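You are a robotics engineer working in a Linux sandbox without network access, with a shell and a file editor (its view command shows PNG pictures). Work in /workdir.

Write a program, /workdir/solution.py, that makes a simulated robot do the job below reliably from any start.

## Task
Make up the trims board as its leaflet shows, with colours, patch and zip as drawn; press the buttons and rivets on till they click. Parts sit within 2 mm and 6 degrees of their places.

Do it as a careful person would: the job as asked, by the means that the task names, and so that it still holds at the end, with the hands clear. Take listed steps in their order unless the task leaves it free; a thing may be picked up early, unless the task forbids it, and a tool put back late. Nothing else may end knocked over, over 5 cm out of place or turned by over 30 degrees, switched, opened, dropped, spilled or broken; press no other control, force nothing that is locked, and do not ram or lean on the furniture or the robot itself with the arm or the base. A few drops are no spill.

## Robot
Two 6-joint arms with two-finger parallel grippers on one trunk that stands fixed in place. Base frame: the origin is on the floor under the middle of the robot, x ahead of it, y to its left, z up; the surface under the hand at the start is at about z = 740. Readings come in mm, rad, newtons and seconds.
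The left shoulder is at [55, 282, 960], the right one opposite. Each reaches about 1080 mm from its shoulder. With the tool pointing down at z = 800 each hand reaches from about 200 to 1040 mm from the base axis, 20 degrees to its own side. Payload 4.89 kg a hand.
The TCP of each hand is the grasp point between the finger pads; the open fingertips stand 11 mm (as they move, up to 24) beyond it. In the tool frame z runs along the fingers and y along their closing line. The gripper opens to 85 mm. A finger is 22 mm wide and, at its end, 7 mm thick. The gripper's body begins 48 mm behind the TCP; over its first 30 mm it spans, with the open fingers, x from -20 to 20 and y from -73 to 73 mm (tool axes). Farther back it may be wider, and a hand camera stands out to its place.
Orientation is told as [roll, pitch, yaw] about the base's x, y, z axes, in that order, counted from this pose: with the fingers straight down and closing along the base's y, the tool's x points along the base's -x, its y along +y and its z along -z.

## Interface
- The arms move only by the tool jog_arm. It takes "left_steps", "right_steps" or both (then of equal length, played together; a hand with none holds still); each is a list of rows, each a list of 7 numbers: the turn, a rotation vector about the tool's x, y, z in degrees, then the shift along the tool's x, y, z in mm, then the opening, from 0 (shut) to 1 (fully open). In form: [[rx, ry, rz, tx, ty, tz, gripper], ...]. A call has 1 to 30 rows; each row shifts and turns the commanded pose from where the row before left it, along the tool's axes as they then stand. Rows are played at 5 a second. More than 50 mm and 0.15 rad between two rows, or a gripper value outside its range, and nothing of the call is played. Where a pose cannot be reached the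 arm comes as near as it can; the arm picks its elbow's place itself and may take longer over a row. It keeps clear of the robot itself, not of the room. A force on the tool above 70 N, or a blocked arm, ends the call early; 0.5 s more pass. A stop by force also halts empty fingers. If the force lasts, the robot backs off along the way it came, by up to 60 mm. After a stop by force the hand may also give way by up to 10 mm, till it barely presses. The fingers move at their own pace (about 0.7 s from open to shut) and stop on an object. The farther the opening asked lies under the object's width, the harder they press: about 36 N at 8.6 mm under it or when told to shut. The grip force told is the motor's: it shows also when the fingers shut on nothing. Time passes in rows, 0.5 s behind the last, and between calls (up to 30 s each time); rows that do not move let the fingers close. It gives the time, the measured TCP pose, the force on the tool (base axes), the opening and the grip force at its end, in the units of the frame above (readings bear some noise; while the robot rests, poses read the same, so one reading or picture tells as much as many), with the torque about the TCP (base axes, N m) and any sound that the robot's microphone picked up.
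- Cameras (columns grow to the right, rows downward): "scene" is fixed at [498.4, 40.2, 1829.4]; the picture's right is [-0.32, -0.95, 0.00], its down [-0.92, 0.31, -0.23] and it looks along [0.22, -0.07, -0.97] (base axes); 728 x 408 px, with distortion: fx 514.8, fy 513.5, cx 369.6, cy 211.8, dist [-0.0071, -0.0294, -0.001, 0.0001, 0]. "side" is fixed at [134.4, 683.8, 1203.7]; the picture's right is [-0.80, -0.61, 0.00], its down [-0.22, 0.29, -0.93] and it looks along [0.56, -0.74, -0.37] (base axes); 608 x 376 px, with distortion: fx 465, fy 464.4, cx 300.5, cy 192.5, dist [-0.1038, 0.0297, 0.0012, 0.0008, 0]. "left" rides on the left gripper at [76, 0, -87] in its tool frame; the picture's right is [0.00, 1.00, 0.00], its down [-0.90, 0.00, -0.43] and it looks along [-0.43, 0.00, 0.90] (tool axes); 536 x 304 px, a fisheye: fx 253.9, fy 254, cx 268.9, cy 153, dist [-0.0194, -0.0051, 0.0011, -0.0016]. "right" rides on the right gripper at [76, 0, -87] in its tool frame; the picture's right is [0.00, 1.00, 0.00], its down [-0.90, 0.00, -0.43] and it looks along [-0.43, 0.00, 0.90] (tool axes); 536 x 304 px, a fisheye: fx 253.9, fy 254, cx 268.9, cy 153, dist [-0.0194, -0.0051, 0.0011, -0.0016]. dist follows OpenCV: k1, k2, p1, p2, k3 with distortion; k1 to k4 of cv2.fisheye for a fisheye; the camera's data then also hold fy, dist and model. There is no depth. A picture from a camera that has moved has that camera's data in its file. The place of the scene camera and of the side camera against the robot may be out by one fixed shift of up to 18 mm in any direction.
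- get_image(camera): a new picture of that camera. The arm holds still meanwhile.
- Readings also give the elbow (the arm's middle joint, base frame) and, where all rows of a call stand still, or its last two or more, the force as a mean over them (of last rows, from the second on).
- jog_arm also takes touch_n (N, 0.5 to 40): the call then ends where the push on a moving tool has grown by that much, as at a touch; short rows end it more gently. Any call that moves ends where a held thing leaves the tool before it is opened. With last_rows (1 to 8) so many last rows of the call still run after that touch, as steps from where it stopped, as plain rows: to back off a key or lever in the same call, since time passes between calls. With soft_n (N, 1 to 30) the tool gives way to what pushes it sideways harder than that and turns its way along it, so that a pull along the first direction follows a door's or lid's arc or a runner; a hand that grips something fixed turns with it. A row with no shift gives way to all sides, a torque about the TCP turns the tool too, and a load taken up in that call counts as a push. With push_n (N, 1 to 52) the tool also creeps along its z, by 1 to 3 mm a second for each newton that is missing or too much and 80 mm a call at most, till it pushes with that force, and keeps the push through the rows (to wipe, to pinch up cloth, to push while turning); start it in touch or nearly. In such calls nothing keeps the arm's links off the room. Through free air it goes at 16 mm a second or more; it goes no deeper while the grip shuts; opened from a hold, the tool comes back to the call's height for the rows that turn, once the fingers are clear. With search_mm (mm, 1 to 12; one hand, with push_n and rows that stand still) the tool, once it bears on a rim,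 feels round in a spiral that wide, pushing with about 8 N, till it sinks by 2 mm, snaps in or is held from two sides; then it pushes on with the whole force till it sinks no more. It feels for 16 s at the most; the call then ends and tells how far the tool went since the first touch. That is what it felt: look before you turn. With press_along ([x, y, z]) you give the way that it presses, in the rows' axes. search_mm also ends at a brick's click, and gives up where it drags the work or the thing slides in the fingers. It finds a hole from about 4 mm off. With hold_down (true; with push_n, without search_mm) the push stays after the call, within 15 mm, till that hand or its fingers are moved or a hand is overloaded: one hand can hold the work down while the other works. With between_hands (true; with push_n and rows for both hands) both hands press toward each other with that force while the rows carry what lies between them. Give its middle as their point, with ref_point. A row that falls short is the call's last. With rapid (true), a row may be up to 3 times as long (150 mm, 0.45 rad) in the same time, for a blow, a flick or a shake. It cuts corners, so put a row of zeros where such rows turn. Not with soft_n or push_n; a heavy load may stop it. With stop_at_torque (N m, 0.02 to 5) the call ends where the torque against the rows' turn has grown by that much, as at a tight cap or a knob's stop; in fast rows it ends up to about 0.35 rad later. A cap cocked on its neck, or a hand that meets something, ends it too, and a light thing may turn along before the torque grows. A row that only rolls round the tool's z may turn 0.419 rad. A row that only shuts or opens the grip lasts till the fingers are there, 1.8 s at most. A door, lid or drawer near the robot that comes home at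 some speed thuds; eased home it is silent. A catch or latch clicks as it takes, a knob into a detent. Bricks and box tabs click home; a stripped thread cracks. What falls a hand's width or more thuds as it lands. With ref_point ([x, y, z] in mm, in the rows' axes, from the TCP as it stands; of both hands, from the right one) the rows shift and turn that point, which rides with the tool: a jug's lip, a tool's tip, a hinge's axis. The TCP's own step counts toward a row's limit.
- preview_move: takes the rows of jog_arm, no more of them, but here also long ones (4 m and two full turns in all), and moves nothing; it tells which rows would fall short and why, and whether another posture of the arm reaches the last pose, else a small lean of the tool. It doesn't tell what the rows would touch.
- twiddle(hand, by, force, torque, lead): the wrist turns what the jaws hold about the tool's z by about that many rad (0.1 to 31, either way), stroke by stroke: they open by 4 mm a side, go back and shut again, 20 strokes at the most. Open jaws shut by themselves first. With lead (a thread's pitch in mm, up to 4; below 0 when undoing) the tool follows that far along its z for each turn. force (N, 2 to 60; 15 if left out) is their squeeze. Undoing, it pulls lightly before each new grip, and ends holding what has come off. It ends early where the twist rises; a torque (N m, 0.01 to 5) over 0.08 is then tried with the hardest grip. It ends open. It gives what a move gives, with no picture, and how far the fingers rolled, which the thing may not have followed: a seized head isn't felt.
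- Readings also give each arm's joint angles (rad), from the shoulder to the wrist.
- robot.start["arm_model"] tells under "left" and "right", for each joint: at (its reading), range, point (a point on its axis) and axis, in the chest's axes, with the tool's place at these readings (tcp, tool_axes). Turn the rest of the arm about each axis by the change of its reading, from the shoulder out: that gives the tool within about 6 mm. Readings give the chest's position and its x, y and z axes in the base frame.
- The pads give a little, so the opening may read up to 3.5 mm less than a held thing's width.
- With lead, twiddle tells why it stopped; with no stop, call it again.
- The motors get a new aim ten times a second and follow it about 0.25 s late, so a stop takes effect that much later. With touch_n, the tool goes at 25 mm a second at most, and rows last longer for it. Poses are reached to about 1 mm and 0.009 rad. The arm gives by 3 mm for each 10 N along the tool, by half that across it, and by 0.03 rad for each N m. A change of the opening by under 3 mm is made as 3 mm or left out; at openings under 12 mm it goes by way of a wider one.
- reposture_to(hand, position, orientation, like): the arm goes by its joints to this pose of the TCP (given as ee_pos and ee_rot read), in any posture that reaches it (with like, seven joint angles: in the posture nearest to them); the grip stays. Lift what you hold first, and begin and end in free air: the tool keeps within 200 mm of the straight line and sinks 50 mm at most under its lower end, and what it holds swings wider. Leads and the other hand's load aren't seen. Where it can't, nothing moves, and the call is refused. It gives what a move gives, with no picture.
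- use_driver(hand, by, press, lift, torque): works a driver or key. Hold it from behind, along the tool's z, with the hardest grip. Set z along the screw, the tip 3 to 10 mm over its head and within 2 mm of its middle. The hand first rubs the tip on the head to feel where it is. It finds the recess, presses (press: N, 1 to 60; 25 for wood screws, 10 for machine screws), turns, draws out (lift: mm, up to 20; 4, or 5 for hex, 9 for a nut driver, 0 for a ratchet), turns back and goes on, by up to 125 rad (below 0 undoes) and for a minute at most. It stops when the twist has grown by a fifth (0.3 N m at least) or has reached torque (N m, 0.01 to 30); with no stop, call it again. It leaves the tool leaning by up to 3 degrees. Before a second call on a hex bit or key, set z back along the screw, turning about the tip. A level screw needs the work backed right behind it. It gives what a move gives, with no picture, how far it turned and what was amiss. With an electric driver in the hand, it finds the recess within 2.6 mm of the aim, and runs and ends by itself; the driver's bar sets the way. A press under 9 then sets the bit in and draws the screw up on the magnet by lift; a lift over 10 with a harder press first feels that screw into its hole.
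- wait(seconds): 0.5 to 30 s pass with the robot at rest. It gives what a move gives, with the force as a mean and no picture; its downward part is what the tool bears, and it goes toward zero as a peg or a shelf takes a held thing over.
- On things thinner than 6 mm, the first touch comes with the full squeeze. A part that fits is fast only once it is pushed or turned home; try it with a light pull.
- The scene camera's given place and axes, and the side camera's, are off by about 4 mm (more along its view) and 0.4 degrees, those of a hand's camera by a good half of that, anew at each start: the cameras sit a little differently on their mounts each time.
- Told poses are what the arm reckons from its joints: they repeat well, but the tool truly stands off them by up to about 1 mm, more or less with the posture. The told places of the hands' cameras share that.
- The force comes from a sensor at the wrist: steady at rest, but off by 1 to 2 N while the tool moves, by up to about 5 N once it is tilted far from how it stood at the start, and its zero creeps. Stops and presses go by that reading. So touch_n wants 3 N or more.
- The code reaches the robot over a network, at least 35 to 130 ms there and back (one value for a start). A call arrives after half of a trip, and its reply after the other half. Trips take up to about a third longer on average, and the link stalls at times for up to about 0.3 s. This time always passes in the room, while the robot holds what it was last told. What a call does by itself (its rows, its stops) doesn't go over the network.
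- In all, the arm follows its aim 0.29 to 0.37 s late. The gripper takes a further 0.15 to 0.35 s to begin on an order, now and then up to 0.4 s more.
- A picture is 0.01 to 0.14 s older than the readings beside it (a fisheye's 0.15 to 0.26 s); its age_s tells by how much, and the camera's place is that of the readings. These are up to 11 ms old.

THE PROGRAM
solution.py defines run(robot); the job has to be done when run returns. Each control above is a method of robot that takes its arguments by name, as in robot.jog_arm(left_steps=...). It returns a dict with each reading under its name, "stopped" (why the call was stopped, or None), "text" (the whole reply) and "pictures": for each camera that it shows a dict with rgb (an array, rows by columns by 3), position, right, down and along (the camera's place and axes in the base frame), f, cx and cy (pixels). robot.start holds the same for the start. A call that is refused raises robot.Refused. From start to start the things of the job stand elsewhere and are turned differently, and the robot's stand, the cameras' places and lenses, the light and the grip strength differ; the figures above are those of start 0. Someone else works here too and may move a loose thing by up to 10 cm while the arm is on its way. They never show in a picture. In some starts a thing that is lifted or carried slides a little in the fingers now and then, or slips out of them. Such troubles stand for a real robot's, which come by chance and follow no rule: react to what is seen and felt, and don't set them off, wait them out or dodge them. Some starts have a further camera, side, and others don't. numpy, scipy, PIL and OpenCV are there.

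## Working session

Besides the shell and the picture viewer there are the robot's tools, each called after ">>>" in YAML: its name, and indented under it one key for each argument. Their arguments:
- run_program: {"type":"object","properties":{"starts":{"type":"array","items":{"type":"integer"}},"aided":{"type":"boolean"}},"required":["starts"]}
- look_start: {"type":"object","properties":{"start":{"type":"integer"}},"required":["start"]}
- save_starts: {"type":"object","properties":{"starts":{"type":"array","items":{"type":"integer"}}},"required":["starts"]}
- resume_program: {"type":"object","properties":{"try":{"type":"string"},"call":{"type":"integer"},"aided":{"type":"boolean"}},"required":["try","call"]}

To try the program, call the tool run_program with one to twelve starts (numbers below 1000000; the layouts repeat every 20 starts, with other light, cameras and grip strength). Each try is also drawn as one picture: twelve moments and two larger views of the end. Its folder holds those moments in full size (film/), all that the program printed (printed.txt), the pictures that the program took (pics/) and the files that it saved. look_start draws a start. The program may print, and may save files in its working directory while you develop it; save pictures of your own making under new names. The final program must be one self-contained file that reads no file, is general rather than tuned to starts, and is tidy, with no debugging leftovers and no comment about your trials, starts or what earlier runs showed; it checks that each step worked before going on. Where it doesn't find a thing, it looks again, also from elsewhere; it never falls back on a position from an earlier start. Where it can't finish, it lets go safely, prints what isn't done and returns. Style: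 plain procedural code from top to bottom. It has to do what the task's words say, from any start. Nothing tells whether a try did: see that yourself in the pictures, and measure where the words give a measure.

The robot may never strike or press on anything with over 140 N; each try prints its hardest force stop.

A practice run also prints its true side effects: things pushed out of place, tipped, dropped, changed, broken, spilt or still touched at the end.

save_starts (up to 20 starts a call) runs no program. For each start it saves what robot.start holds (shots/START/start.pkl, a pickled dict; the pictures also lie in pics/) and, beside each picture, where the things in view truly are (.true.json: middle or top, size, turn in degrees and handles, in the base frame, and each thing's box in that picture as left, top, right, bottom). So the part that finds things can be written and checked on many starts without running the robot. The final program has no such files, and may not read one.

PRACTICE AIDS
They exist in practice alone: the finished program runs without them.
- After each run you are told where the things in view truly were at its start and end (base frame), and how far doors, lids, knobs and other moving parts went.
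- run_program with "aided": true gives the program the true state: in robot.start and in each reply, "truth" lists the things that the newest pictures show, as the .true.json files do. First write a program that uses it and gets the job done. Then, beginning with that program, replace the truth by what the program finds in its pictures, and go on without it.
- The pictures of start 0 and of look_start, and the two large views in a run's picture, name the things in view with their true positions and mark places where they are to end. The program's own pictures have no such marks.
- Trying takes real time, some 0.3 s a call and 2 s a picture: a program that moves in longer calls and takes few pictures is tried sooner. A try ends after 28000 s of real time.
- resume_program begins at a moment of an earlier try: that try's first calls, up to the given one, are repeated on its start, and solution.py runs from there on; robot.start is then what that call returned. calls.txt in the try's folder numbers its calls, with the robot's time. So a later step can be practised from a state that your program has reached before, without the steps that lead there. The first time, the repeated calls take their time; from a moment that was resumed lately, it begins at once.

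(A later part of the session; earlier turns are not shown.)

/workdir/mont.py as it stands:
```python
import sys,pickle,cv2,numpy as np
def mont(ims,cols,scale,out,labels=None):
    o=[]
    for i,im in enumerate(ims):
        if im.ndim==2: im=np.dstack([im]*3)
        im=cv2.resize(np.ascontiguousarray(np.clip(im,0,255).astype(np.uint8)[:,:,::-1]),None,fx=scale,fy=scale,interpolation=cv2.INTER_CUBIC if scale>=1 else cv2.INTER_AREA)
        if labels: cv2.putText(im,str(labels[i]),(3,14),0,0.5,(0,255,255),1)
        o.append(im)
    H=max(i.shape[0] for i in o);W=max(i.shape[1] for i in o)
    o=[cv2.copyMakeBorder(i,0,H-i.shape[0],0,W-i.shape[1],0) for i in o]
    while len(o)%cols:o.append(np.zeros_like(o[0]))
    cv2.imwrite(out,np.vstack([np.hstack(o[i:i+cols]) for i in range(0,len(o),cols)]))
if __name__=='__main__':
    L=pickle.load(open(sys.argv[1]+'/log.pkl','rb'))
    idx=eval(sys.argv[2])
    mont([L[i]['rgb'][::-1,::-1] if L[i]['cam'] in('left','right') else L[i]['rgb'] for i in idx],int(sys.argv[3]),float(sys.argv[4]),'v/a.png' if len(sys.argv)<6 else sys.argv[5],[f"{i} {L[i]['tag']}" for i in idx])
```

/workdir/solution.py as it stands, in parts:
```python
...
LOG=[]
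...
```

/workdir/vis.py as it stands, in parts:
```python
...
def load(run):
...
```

View /workdir/v/a.png

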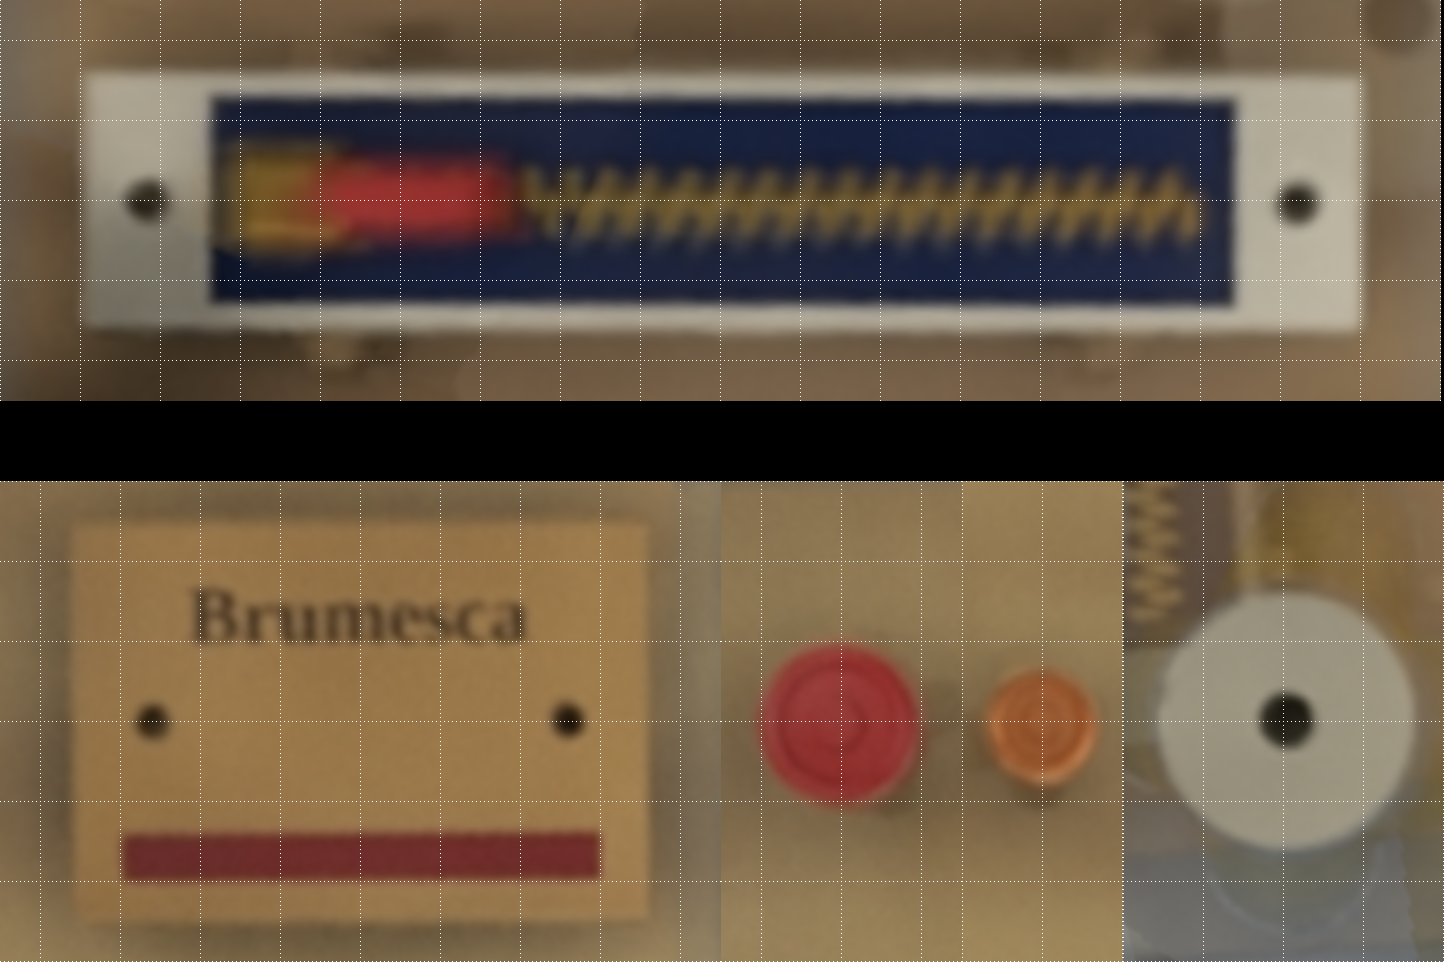

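```bash
cd /workdir; cat > xlib.py <<'E'
import numpy as np, cv2, pickle, time, re
from scipy.spatial.transform import Rotation as Rot
np.set_printoptions(suppress=True,precision=2,linewidth=200)
R0=np.diag([-1.,1.,-1.])
def rpy(r,p,y): return Rot.from_euler('xyz',[r,p,y]).as_matrix()@R0
def ori(yaw,pitch=0): return rpy(0,np.radians(pitch),np.radians(yaw))
def Rz(a): return Rot.from_euler('z',a,degrees=True).as_matrix()
def tip(g): return np.interp(g,[0,13,21,34,47,59,72,85],[23.6,24,24,22.8,21.2,19.1,15.7,10.6])
S={};LOG=[]
def init(robot):
    S['robot']=robot; S['r']=robot.start; S['g']={h:min(1,robot.start[h+'_finger_gap']/85) for h in('left','right')}
    S['cmd']={h:pose(h) for h in S['g']}; S['yp']={h:np.degrees(robot.start[h+'_ee_rot'])[[2,1]] for h in S['g']}
def upd(r):
    if 'left_ee_pos' in r: S['r']=r
    t=[l for l in r['text'].split('\n') if not re.match('(t:|left_|right_|chest|left joints|right joints|taken|stops so)',l)]
    if t: print('      ',[x[:110] for x in t])
    return r
def pose(h): return np.array(S['r'][h+'_ee_pos'],float), rpy(*S['r'][h+'_ee_rot'])
def move(h,p,yaw=None,pitch=0,gap=None,step=40,settle=3,**kw):
    p0,Ra=S['cmd'][h];p=np.array(p,float);a=S['yp'][h];b=a if yaw is None else np.array([yaw,pitch],float)
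    if gap is not None:S['g'][h]=gap/85
    n=max(1,int(np.ceil(max(np.linalg.norm(p-p0)/step,np.linalg.norm(a-b)/7.5))));rows=[];q=p0
    for i in range(1,n+1):
        Rb=ori(*(a+(b-a)*i/n));rows.append([*map(float,[*np.degrees(Rot.from_matrix(Ra.T@Rb).as_rotvec()),*(Ra.T@(p-p0)/n),S['g'][h]])]);Ra=Rb
    rows+=[[0,0,0,0,0,0,S['g'][h]]]*settle
    S['cmd'][h]=(p,Ra);S['yp'][h]=b
    for i in range(0,len(rows),30):
        r=upd(S['robot'].jog_arm(**{h+'_steps':rows[i:i+30]},**kw))
        if r['stopped']:
            if 'line' in r['stopped']:
                d=(p-p0)/np.linalg.norm(p-p0);S['cmd'][h]=(p0+d*((pose(h)[0]-p0)@d),Ra)
            else: S['cmd'][h]=pose(h)
            break
    return r
def show(h,tag):
    r=S['r'];p,R=pose(h);print(tag,'tipz %.2f'%(p[2]-tip(r[h+'_finger_gap'])),'err',p-S['cmd'][h][0],'F',r[h+'_wrist_force'],'M',r[h+'_moment'],'gap',r[h+'_finger_gap'],r[h+'_grip_force'])
def grip(h,gap):
    move(h,S['cmd'][h][0],gap=gap,settle=1); show(h,f'grip {gap}')
def snap(c,tag=''):
    r=upd(S['robot'].get_image(camera=c))
    p=dict(r['pictures'][c]); p['cam']=c; p['tag']=tag; p['read']={k:v for k,v in S['r'].items() if k!='pictures'};p['truth']=r.get('truth')
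    LOG.append(p); return p
def save(): pickle.dump(LOG,open('log.pkl','wb'))
E
cat > x1.py <<'E'
def run(robot):
    init(robot)
    B=np.array([654,-29,754.]);Y=92.22;on=lambda x,y:(B+Rz(Y)@[x,y,0])[:2]
    def pick(h,xy,yaw,w,z,sq):
        move(h,[*xy,880],yaw,gap=w+14); move(h,[*xy,z+tip(w)]); grip(h,max(0,w-sq))
        for d in (2,6): move(h,[*xy,z+tip(w)+d]); show(h,'lift')
        move(h,[*xy,850]); snap(h,'held')
    def put(h,xy,yaw,w,z0,z1,F):
        move(h,[*xy,850],yaw); move(h,[*xy,z0+tip(w)]); snap(h,'over')
        z=z0
        while z>z1 and S['r'][h+'_wrist_force'][2]<F:
            z-=1 if S['r'][h+'_wrist_force'][2]<6 else 2; move(h,[*xy,z+tip(w)],settle=0); show(h,f' z {z}')
        move(h,[*xy,pose(h)[0][2]]); snap(h,'in'); grip(h,w+8); move(h,[*xy,820]); p=snap(h,'after')
        print([(t['name'],t['centre'],t['yaw'],t['tilt']) for t in p['truth'] if np.hypot(*(t['centre'][:2]-xy))<10],xy); move(h,[*xy,880])
    h='right'
    pick(h,(723,-291.1),-86.1,32,755.5,4); put(h,on(-40,-2),Y,32,763,752,6)
    move(h,[550,-350,950],0)
    h='left'
    pick(h,(676,242),-106,50,755.5,4); put(h,on(87,-45),Y,50,761,752,6)
    pick(h,(698,319),0,14,758.5,14); put(h,on(61,-45),0,14,765,735,50)
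    pick(h,(774.3,240),0,20,760.5,20); put(h,on(-105,-58),90,20,766,735,50)
    pick(h,(787.9,288.2),0,20,760.5,20); put(h,on(21,-58)+[0,1],0,20,766,735,50)
    move(h,[550,350,950],0)
    h='right'
    pick(h,(778.4,-370),0,32,783,5); put(h,on(-98,57),90,32,820,785,6)
    save()
E
cat xlib.py x1.py > solution.py
```

```text
(no output)
```

>>> run_program:
  starts: [0]
  aided: true

```text
start 0: the program ran to its end; ended at 256 s after 212 calls; force stops 0; side effects: none; picture: runs/007_start0/film.png
truly, at the start (base frame, mm): trims board middle [654.0, -29.0, 761.0], turned 92.0 degrees; sample spool middle [778.0, -370.0, 775.0], turned 149.0 degrees; sample spool middle [671.0, -209.0, 775.0], turned 98.0 degrees; sample spool middle [639.0, -368.0, 755.0], turned 90.0 degrees; waist patch middle [676.0, 242.0, 758.0], turned -106.0 degrees; zip card middle [723.0, -291.0, 761.0], turned -86.0 degrees; tack button middle [774.0, 240.0, 761.0], turned -106.0 degrees; tack button middle [801.0, 337.0, 761.0], turned -106.0 degrees; tack button middle [761.0, 192.0, 761.0], turned -106.0 degrees; tack button middle [788.0, 288.0, 761.0], turned -106.0 degrees; patch rivet middle [710.0, 362.0, 759.0], turned -106.0 degrees; patch rivet middle [698.0, 319.0, 759.0], turned -106.0 degrees; button board middle [728.0, 279.0, 749.0], turned -106.0 degrees; spool board middle [768.0, -288.0, 750.0], turned -86.0 degrees
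truly, at the end (base frame, mm): trims board middle [653.0, -28.0, 761.0], turned 92.0 degrees; sample spool middle [600.0, -129.0, 781.0], turned -123.0 degrees; sample spool middle [646.0, -176.0, 764.0], turned 65.0 degrees; sample spool middle [639.0, -368.0, 755.0], turned 90.0 degrees; waist patch middle [695.0, 61.0, 755.0], turned 92.0 degrees; zip card middle [657.0, -68.0, 758.0], turned 92.0 degrees; tack button middle [715.0, -131.0, 759.0], turned -14.0 degrees; tack button middle [801.0, 337.0, 761.0], turned -106.0 degrees; tack button middle [761.0, 192.0, 761.0], turned -106.0 degrees; tack button middle [710.0, -5.0, 759.0], turned -104.0 degrees; patch rivet middle [710.0, 362.0, 759.0], turned -106.0 degrees; patch rivet middle [695.0, 35.0, 762.0], turned -103.0 degrees; spool board middle [768.0, -288.0, 750.0], turned -86.0 degrees; button board middle [728.0, 279.0, 749.0], turned -106.0 degrees; trims board leaflet middle [1005.0, -255.0, 873.0], turned -88.0 degrees
4  0.43  0.02] F [0.2, 0.0, -0.3] M [0.0, 0.02, 0.02] gap 31.1 17.2
 z 808 tipz 808.33 err [-0.64  0.23  0.42] F [0.4, 0.4, 0.2] M [-0.05, 0.05, 0.01] gap 31.1 16.8
 z 807 tipz 807.13 err [-0.64  0.23  0.22] F [-0.2, 0.2, 0.5] M [0.0, -0.03, 0.02] gap 31.1 16.7
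 z 806 tipz 806.83 err [-0.54  0.23  0.92] F [-0.1, 0.2, 0.4] M [-0.01, -0.03, 0.01] gap 31.1 16.9
 z 805 tipz 805.43 err [-0.54  0.43  0.52] F [-0.1, 0.1, 0.4] M [0.0, -0.02, 0.01] gap 31.1 17.3
 z 804 tipz 804.43 err [-0.44  0.33  0.52] F [-0.3, 0.0, -0.3] M [0.02, -0.05, 0.0] gap 31.1 17.3
 z 803 tipz 803.63 err [-0.54  0.23  0.72] F [-0.2, -0.6, -0.4] M [0.11, 0.0, 0.01] gap 31.1 17.0
 z 802 tipz 802.23 err [-0.34  0.43  0.32] F [-0.5, -0.4, -0.3] M [0.09, -0.04, 0.01] gap 31.1 16.9
 z 801 tipz 801.13 err [-0.24  0.33  0.22] F [-0.7, 0.3, 0.0] M [-0.01, -0.07, 0.01] gap 31.1 17.5
 z 800 tipz 800.43 err [-0.34  0.33  0.52] F [-0.6, 0.0, 0.0] M [0.03, -0.04, 0.01] gap 31.1 16.5
 z 799 tipz 799.33 err [-0.34  0.23  0.42] F [-0.2, 0.2, 0.1] M [-0.01, -0.01, 0.0] gap 31.1 17.1
 z 798 tipz 798.53 err [-0.34  0.13  0.62] F [-0.4, -0.3, 0.0] M [0.07, -0.03, 0.01] gap 31.1 16.9
 z 797 tipz 797.13 err [-0.24  0.33  0.22] F [-0.4, 0.0, 0.1] M [0.03, -0.02, 0.01] gap 31.1 16.9
 z 796 tipz 796.23 err [-0.34  0.23  0.32] F [-0.6, -0.2, -0.2] M [0.04, -0.08, 0.0] gap 31.1 17.1
 z 795 tipz 795.43 err [-0.34  0.13  0.52] F [-0.1, -0.4, -0.2] M [0.07, -0.02, 0.0] gap 31.1 16.9
 z 794 tipz 794.23 err [-0.64  0.23  0.32] F [-0.2, 0.1, -0.3] M [0.01, -0.03, 0.01] gap 31.1 17.3
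 z 793 tipz 793.23 err [-0.44  0.13  0.32] F [-0.7, 0.2, -0.2] M [-0.02, -0.1, 0.0] gap 31.1 17.4
 z 792 tipz 792.13 err [-0.34  0.13  0.22] F [-0.7, 0.3, -0.1] M [-0.03, -0.11, 0.01] gap 31.1 16.8
 z 791 tipz 791.33 err [-0.64  0.33  0.42] F [-0.5, 0.3, 0.0] M [-0.04, -0.08, 0.03] gap 31.1 16.8
 z 790 tipz 790.13 err [-0.54  0.33  0.22] F [-0.3, -0.1, 0.0] M [0.02, -0.04, 0.02] gap 31.1 16.8
 z 789 tipz 789.53 err [-0.64  0.33  0.62] F [-0.2, 0.1, 0.7] M [-0.01, 0.01, 0.0] gap 31.1 16.9
 z 788 tipz 789.53 err [-0.54  0.33  1.62] F [-0.5, 0.1, 2.5] M [-0.03, -0.01, 0.02] gap 31.1 17.8
 z 787 tipz 789.53 err [-0.54  0.33  2.62] F [-1.2, 0.1, 5.3] M [-0.1, 0.07, 0.03] gap 31.1 17.1
 z 786 tipz 789.53 err [-0.54  0.33  3.62] F [-2.6, -0.6, 8.5] M [-0.06, 0.01, 0.02] gap 31.1 17.0
grip 40 tipz 791.08 err [-0.54  0.33  0.5 ] F [-0.5, 0.1, 0.0] M [0.0, -0.06, 0.01] gap 40.3 0.0
[('sample spool', [600.0, -129.0, 781.0], -123.0, 0)] [ 600.84 -129.13]
```

```bash
cd /workdir; sed -e 's/ M \[[^]]*\]//' runs/007_start0/printed.txt | head -110
```

```text
grip 28 tipz 755.90 err [-0.2   0.    0.42] F [0.2, 0.0, -0.4] gap 31.8 17.3
lift tipz 757.90 err [-0.1   0.    0.42] F [0.1, 0.1, -0.3] gap 31.8 17.2
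lift tipz 761.70 err [-0.1  -0.1   0.22] F [-0.1, 0.2, -0.6] gap 31.8 17.6
 z 762 tipz 762.60 err [-0.25 -0.11  0.62] F [0.1, 0.3, -0.3] gap 31.8 17.2
 z 761 tipz 761.70 err [ 0.15 -0.41  0.72] F [-0.5, 0.1, -0.6] gap 31.8 17.8
 z 760 tipz 760.40 err [-0.25 -0.21  0.42] F [0.2, 0.2, -0.5] gap 31.8 17.5
 z 759 tipz 759.50 err [ 0.05 -0.31  0.52] F [-0.2, 0.1, -0.3] gap 31.8 17.3
 z 758 tipz 758.50 err [-0.05 -0.41  0.52] F [-0.2, -0.2, -0.3] gap 31.8 16.8
 z 757 tipz 757.50 err [-0.15 -0.31  0.52] F [0.0, 0.0, -0.2] gap 31.8 17.7
 z 756 tipz 756.50 err [ 0.05 -0.11  0.52] F [0.0, 0.5, -0.1] gap 31.8 17.9
 z 755 tipz 755.40 err [ 0.05 -0.41  0.42] F [0.3, 0.2, -0.4] gap 31.8 17.9
 z 754 tipz 754.60 err [-0.05 -0.31  0.62] F [0.5, 0.2, -0.3] gap 31.8 17.3
 z 753 tipz 754.10 err [-0.05 -0.41  1.12] F [0.1, 0.0, 1.1] gap 31.8 17.2
 z 752 tipz 754.10 err [-0.05 -0.41  2.12] F [0.0, 0.3, 2.3] gap 31.8 18.1
grip 40 tipz 756.04 err [ 0.05 -0.41  1.  ] F [0.4, 0.0, 0.1] gap 40.0 0.0
[('zip card', [658.0, -69.0, 758.0], 92.0, 0)] [657.55 -68.89]
grip 46 tipz 755.12 err [-0.2   0.3  -0.38] F [0.2, 0.1, 0.3] gap 50.0 21.3
lift tipz 757.03 err [ 0.    0.3  -0.47] F [0.2, 0.1, -0.2] gap 50.0 21.2
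lift tipz 761.03 err [ 0.    0.3  -0.47] F [0.1, 0.1, -0.2] gap 50.0 20.9
 z 760 tipz 759.23 err [-0.2   0.32 -0.77] F [0.1, 0.1, 0.0] gap 50.0 21.4
 z 759 tipz 758.12 err [ 0.    0.32 -0.88] F [-0.1, 0.1, 0.2] gap 50.0 20.7
 z 758 tipz 757.23 err [ 0.    0.32 -0.77] F [-0.3, 0.4, 0.1] gap 50.0 20.6
 z 757 tipz 756.23 err [-0.2   0.52 -0.77] F [-0.3, -0.2, -0.2] gap 50.0 21.1
 z 756 tipz 755.33 err [ 0.1   0.22 -0.67] F [-0.3, -0.1, -0.1] gap 50.0 21.0
 z 755 tipz 754.53 err [ 0.    0.32 -0.47] F [0.0, 0.4, -0.1] gap 50.0 21.1
 z 754 tipz 754.03 err [0.   0.32 0.03] F [-0.1, -0.3, 1.7] gap 50.0 21.7
 z 753 tipz 753.73 err [0.   0.42 0.73] F [-0.2, 0.3, 2.6] gap 50.0 20.6
 z 752 tipz 753.73 err [0.   0.42 1.73] F [-1.1, 0.6, 4.7] gap 50.0 20.6
grip 58 tipz 754.34 err [ 0.    0.32 -0.8 ] F [-0.5, -0.2, -0.3] gap 58.1 0.0
[('waist patch', [695.0, 60.0, 755.0], 92.0, 0)] [695.6   59.68]
grip 0 tipz 758.40 err [-0.2  0.2 -0.1] F [0.2, -0.2, -0.1] gap 13.7 35.8
lift tipz 760.10 err [-0.2  0.1 -0.4] F [-0.1, -0.1, 0.0] gap 13.7 35.8
lift tipz 764.30 err [-0.1  0.2 -0.2] F [-0.2, -0.3, -0.4] gap 13.7 36.1
 z 764 tipz 763.40 err [-0.6  0.  -0.6] F [0.1, 0.1, -0.1] gap 13.7 35.8
 z 763 tipz 762.40 err [-0.6 -0.1 -0.6] F [0.4, 0.2, 0.0] gap 13.7 35.6
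 z 762 tipz 761.10 err [-0.3  0.  -0.9] F [0.3, 0.2, 0.1] gap 13.7 35.7
 z 761 tipz 760.30 err [-0.4 -0.1 -0.7] F [-0.4, 0.0, 1.4] gap 13.7 35.5
 z 760 tipz 760.30 err [-0.4 -0.1  0.3] F [-0.2, -0.2, 2.8] gap 13.7 35.8
 z 759 tipz 760.30 err [-0.3 -0.2  1.3] F [-0.3, 0.5, 5.3] gap 13.7 35.5
 z 758 tipz 760.30 err [-0.  -0.3  2.3] F [-0.8, 0.6, 6.5] gap 13.7 35.8
 z 756 tipz 760.40 err [ 0.2 -0.3  4.4] F [-2.4, 1.5, 11.2] gap 13.7 36.1
 z 754 tipz 760.40 err [ 0.2 -0.3  6.4] F [-3.4, 1.9, 15.2] gap 13.7 35.4
 z 752 tipz 760.00 err [ 0.4 -0.3  8. ] F [-4.6, 2.5, 18.1] gap 13.7 36.5
 z 750 tipz 758.70 err [ 0.3 -0.2  8.7] F [-2.4, 1.7, 19.0] gap 13.3 35.5
 z 748 tipz 757.20 err [ 0.7 -0.2  9.2] F [-2.5, 1.6, 19.2] gap 13.3 35.9
 z 746 tipz 756.70 err [ 0.8 -0.2 10.7] F [-4.1, 2.0, 23.0] gap 13.3 35.3
 z 744 tipz 756.70 err [ 0.8 -0.2 12.7] F [-5.3, 2.6, 26.2] gap 13.3 35.6
 z 742 tipz 756.70 err [ 0.8 -0.1 14.7] F [-6.2, 3.2, 30.8] gap 13.3 36.3
 z 740 tipz 756.70 err [ 0.8 -0.1 16.7] F [-7.7, 3.7, 35.1] gap 13.3 36.3
       ['heard: snap']
 z 738 tipz 756.30 err [ 0.7  0.  18.3] F [-8.6, 4.7, 38.2] gap 13.3 35.7
 z 736 tipz 756.20 err [ 0.7  0.  20.2] F [-9.8, 5.4, 42.7] gap 13.3 35.7
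 z 734 tipz 756.20 err [ 0.7  0.  22.2] F [-10.1, 5.5, 44.8] gap 13.3 36.0
       ['heard: pop']
grip 22 tipz 756.77 err [-0.2  0.4  0.5] F [-0.8, -0.7, 2.2] gap 21.8 0.0
[('patch rivet', [696.0, 34.0, 762.0], -103.0, 0)] [696.6  33.7]
grip 0 tipz 760.80 err [-0.6  0.1  0.3] F [0.3, -0.3, 0.2] gap 19.6 35.6
lift tipz 762.40 err [-0.9  0.2 -0.1] F [0.1, -0.3, -0.2] gap 19.6 35.6
lift tipz 766.40 err [-0.5  0.  -0.1] F [0.0, 0.1, 0.0] gap 19.6 36.2
 z 765 tipz 764.70 err [-0.62 -0.13 -0.3 ] F [-0.2, -0.1, 0.2] gap 19.6 36.0
 z 764 tipz 763.40 err [-0.82 -0.23 -0.6 ] F [-0.3, -0.1, 0.4] gap 19.6 35.9
 z 763 tipz 762.70 err [-0.52 -0.23 -0.3 ] F [-0.1, -0.6, 0.7] gap 19.6 36.0
 z 762 tipz 762.20 err [-0.32 -0.43  0.2 ] F [0.2, -0.7, 1.4] gap 19.6 35.7
 z 761 tipz 760.90 err [-0.22 -0.73 -0.1 ] F [0.5, -0.6, 0.4] gap 19.6 35.8
 z 760 tipz 760.70 err [-0.42 -0.73  0.7 ] F [2.3, -1.6, 0.9] gap 19.6 35.8
 z 759 tipz 759.80 err [-0.22 -0.73  0.8 ] F [-0.2, -0.3, 2.8] gap 19.6 36.2
 z 758 tipz 759.80 err [-0.12 -0.43  1.8 ] F [-0.6, -1.6, 4.3] gap 19.6 36.0
 z 757 tipz 759.70 err [-0.22 -0.43  2.7 ] F [1.4, -0.7, 5.6] gap 19.6 36.0
 z 756 tipz 759.70 err [-0.02 -0.63  3.7 ] F [-0.7, 0.3, 8.3] gap 19.6 36.1
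 z 754 tipz 759.60 err [-0.12 -0.73  5.6 ] F [-0.2, 0.3, 10.8] gap 19.6 35.6
 z 752 tipz 759.60 err [-0.02 -0.63  7.6 ] F [-0.6, -0.6, 14.4] gap 19.6 35.5
       ['heard: snap']
 z 750 tipz 758.80 err [-0.12 -0.63  8.8 ] F [-0.9, 0.6, 16.6] gap 19.6 35.8
 z 748 tipz 758.80 err [-0.12 -0.63 10.8 ] F [-2.1, 0.0, 19.6] gap 19.6 35.9
 z 746 tipz 757.70 err [-0.02 -0.83 11.7 ] F [-2.4, 2.3, 22.4] gap 19.6 35.7
 z 744 tipz 757.50 err [ 0.08 -0.83 13.5 ] F [-4.0, 1.1, 25.1] gap 19.6 36.1
 z 742 tipz 756.80 err [-0.02 -0.83 14.8 ] F [-4.8, 1.4, 27.6] gap 19.6 36.5
 z 740 tipz 756.30 err [-0.02 -0.83 16.3 ] F [-5.3, 1.6, 30.2] gap 19.6 36.2
 z 738 tipz 754.80 err [-0.12 -1.13 16.8 ] F [-5.5, 1.8, 30.2] gap 19.6 36.1
 z 736 tipz 753.70 err [-0.02 -1.03 17.7 ] F [-5.6, 1.6, 32.4] gap 19.6 36.1
 z 734 tipz 753.60 err [-0.02 -1.03 19.6 ] F [-6.7, 2.8, 36.4] gap 19.6 36.1
grip 28 tipz 753.86 err [-1.02  0.07 -0.4 ] F [-0.1, -0.4, 0.3] gap 28.1 0.1
[('tack button', [715.0, -131.0, 759.0], -14.0, 0)] [ 716.02 -131.67]
grip 0 tipz 760.40 err [-0.7  0.  -0.1] F [-0.3, -0.2, 0.5] gap 19.6 35.8
lift tipz 762.30 err [-0.7  0.1 -0.2] F [-0.1, -0.7, -0.4] gap 19.6 35.4
lift tipz 766.30 err [-0.8  0.  -0.2] F [-0.1, -0.2, -0.4] gap 19.6 35.4
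 z 765 tipz 764.80 err [-0.84 -0.13 -0.2 ] F [-0.1, 0.2, 0.3] gap 19.6 36.2
 z 764 tipz 763.70 err [-0.74 -0.23 -0.3 ] F [0.0, 0.0, 0.4] gap 19.6 35.5
 z 763 tipz 762.60 err [-0.74 -0.33 -0.4 ] F [-0.2, -0.2, 0.5] gap 19.6 35.8
 z 762 tipz 762.20 err [-0.94 -0.33  0.2 ] F [-1.6, -0.2, 2.0] gap 19.6 35.8
 z 761 tipz 760.90 err [-1.14 -0.23 -0.1 ] F [0.0, -0.3, 0.5] gap 19.6 35.7
 z 760 tipz 760.10 err [-1.14 -0.13  0.1 ] F [-0.3, -0.4, 0.3] gap 19.6 36.0
 z 759 tipz 759.80 err [-1.14 -0.13  0.8 ] F [0.0, 0.0, 2.5] gap 19.6 36.0
 z 758 tipz 759.80 err [-1.14 -0.13  1.8 ] F [-0.8, -0.2, 4.2] gap 19.6 36.1
 z 757 tipz 759.80 err [-1.14 -0.23  2.8 ] F [-1.6, 0.3, 6.4] gap 19.6 36.1
 z 755 tipz 759.70 err [-1.14 -0.23  4.7 ] F [-2.7, 1.2, 10.5] gap 19.6 35.8
 z 753 tipz 759.70 err [-1.14 -0.23  6.7 ] F [-3.5, 1.9, 14.8] gap 19.6 35.7
 z 751 tipz 759.60 err [-1.14 -0.23  8.6 ] F [-4.2, 2.3, 16.4] gap 19.6 36.3
 z 749 tipz 759.30 err [-1.04 -0.43 10.3 ] F [-5.4, 3.0, 20.1] gap 19.6 35.9
 z 747 tipz 759.10 err [-1.04 -0.43 12.1 ] F [-6.6, 3.4, 24.2] gap 19.6 35.7
       ['heard: snap']
 z 745 tipz 758.10 err [-1.54 -0.23 13.1 ] F [-8.5, 4.5, 26.8] gap 19.6 35.5
 z 743 tipz 756.80 err [-0.74 -0.33 13.8 ] F [-8.2, 4.7, 28.0] gap 19.6 35.5
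 z 741 tipz 755.90 err [-0.84 -0.23 14.9 ] F [-8.5, 4.8, 29.5] gap 19.6 36.0
 z 739 tipz 753.60 err [-0.14 -0.23 14.6 ] F [-7.4, 4.5, 29.6] gap 19.6 35.9
 z 737 tipz 753.60 err [-0.14 -0.23 16.6 ] F [-6.9, 4.2, 33.0] gap 19.6 36.2
 z 735 tipz 753.50 err [-0.04 -0.23 18.5 ] F [-8.2, 4.6, 37.0] gap 19.6 36.5
grip 28 tipz 754.36 err [-0.84 -0.13  0.2 ] F [0.0, -0.5, 0.1] gap 28.1 0.0
[('tack button', [710.0, -5.0, 759.0], -104.0, 0)] [711.14  -4.77]
grip 27 tipz 783.73 err [-0.2   0.7   0.82] F [0.1, -0.1, 0.0] gap 31.1 17.4
```

```bash
cd /workdir; python3 -c "
from vis import *
L=load('007_start0')
idx=[1,5,9,11,13,15,20,21,23]
mont([L[i]['rgb'][::-1,::-1][:(304 if i==1 else 190),140:-140][:200] for i in idx],3,2,'v/a.png',[L[i]['tag'] for i in idx])"
```

```text
(no output)
```

View /workdir/v/a.png

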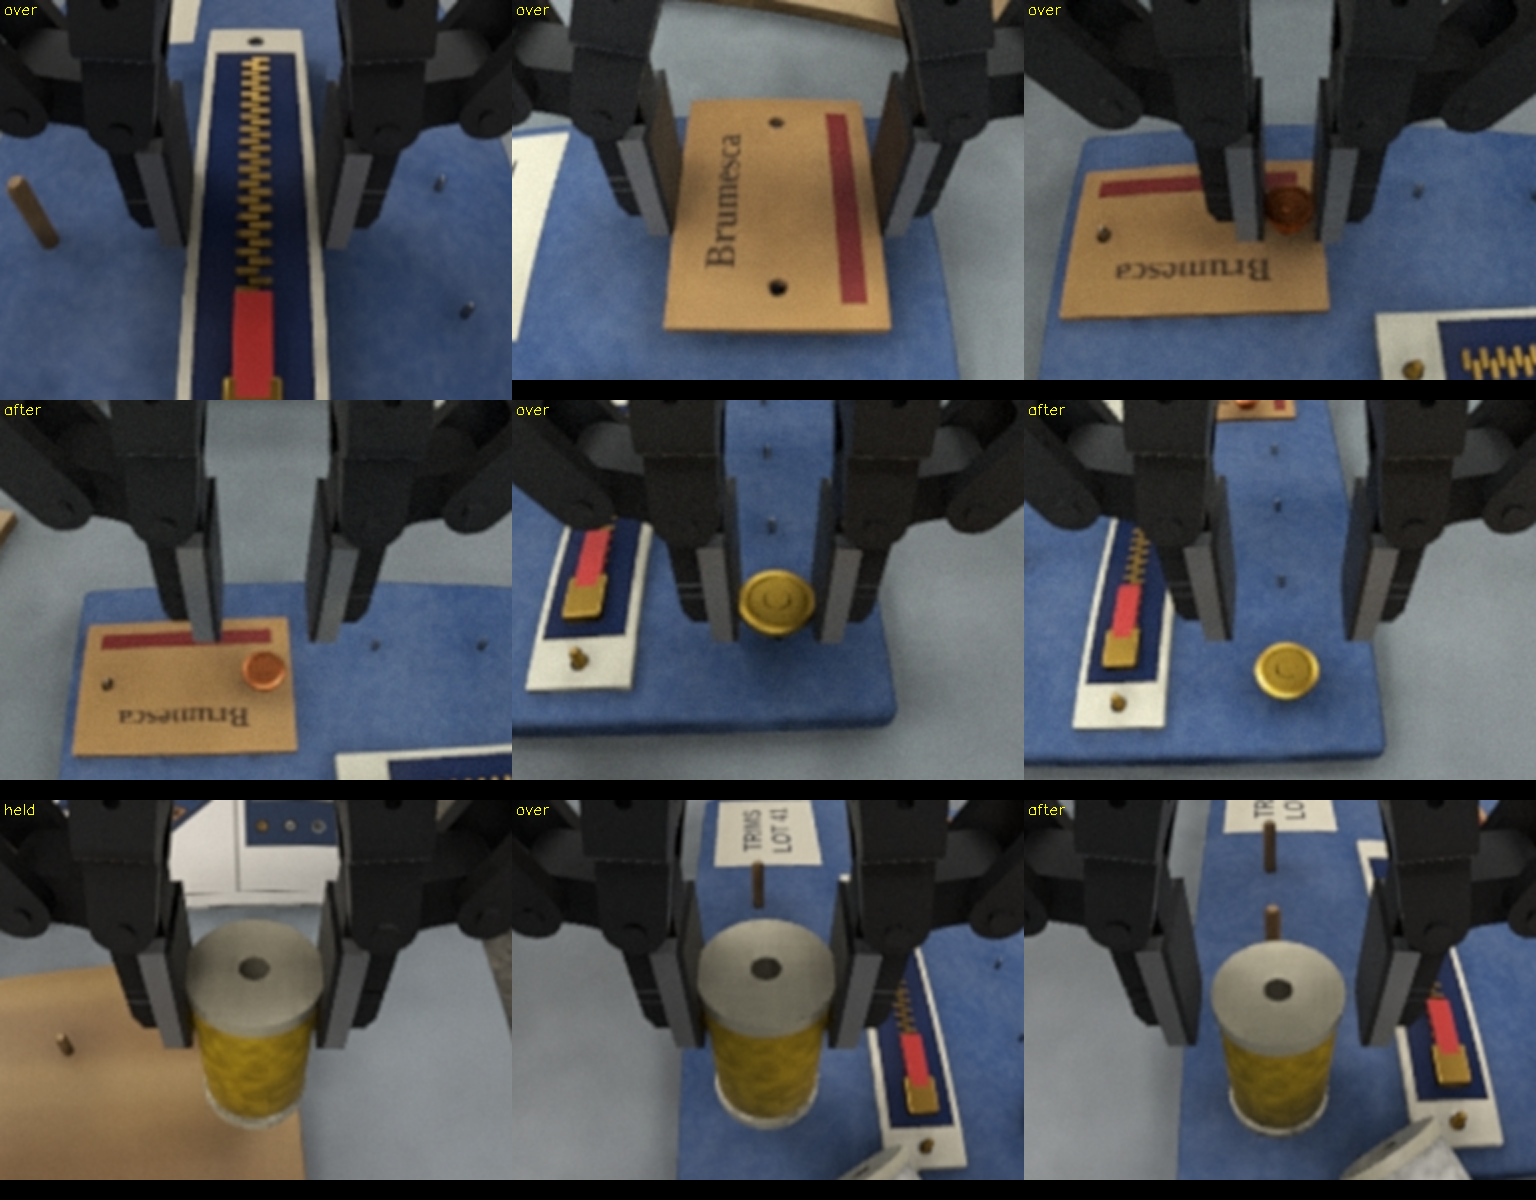

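```bash
cd /workdir; cat > x1.py <<'E'
def run(robot):
    init(robot)
    T={}
    def note(tr):
        for t in tr or []:
            if not any(k[0]==t['name'] and np.linalg.norm(np.subtract(k[1],t['centre']))<3 for k in T): T[(t['name'],tuple(t['centre']))]=t
    note(robot.start['truth'])
    for h,s in (('left',1),('right',-1)):
        p=pose(h)[0];move(h,[p[0]-30,p[1],1045],0,settle=0)
        for x in (820,600):
            move(h,[x,250*s,1045],0,15); note(snap(h,'survey')['truth'])
        move(h,[500,400*s,1000],0,settle=0)
    get=lambda n:[t for t in T.values() if t['name']==n]
    B=np.array(get('trims board')[0]['centre'])
    for h,s in (('left',1),('right',-1)):
        for yaw,z,d in ((-90,860,10),(0,900,30),(90,860,10)):
            move(h,[*(B-Rz(yaw)@[d,0,0])[:2],z],yaw); snap(h,'board')
        c=get('button board' if s>0 else 'spool board')[0]['centre']
        move(h,[c[0]+30,c[1],920],0,15); snap(h,'mid')
        for n in (('waist patch','tack button','patch rivet') if s>0 else ('zip card','sample spool')):
            for t in get(n):
                yaw=t['yaw'] if n in('waist patch','zip card') else 0
                move(h,[*t['centre'][:2],820 if s>0 else 865],yaw,gap={'waist patch':64,'tack button':34,'patch rivet':28}.get(n,46)); snap(h,n)
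        move(h,[550,400*s,1000],0,gap=85,settle=0)
    c=get('trims board leaflet')
    c=c[0]['centre'] if c else [get('spool board')[0]['centre'][0]+215,get('spool board')[0]['centre'][1]+50]
    move('right',[c[0]-135,c[1]-70,885],0,-25); snap('right','leaflet')
    save()
E
cat xlib.py x1.py > solution.py
```

```text
(no output)
```

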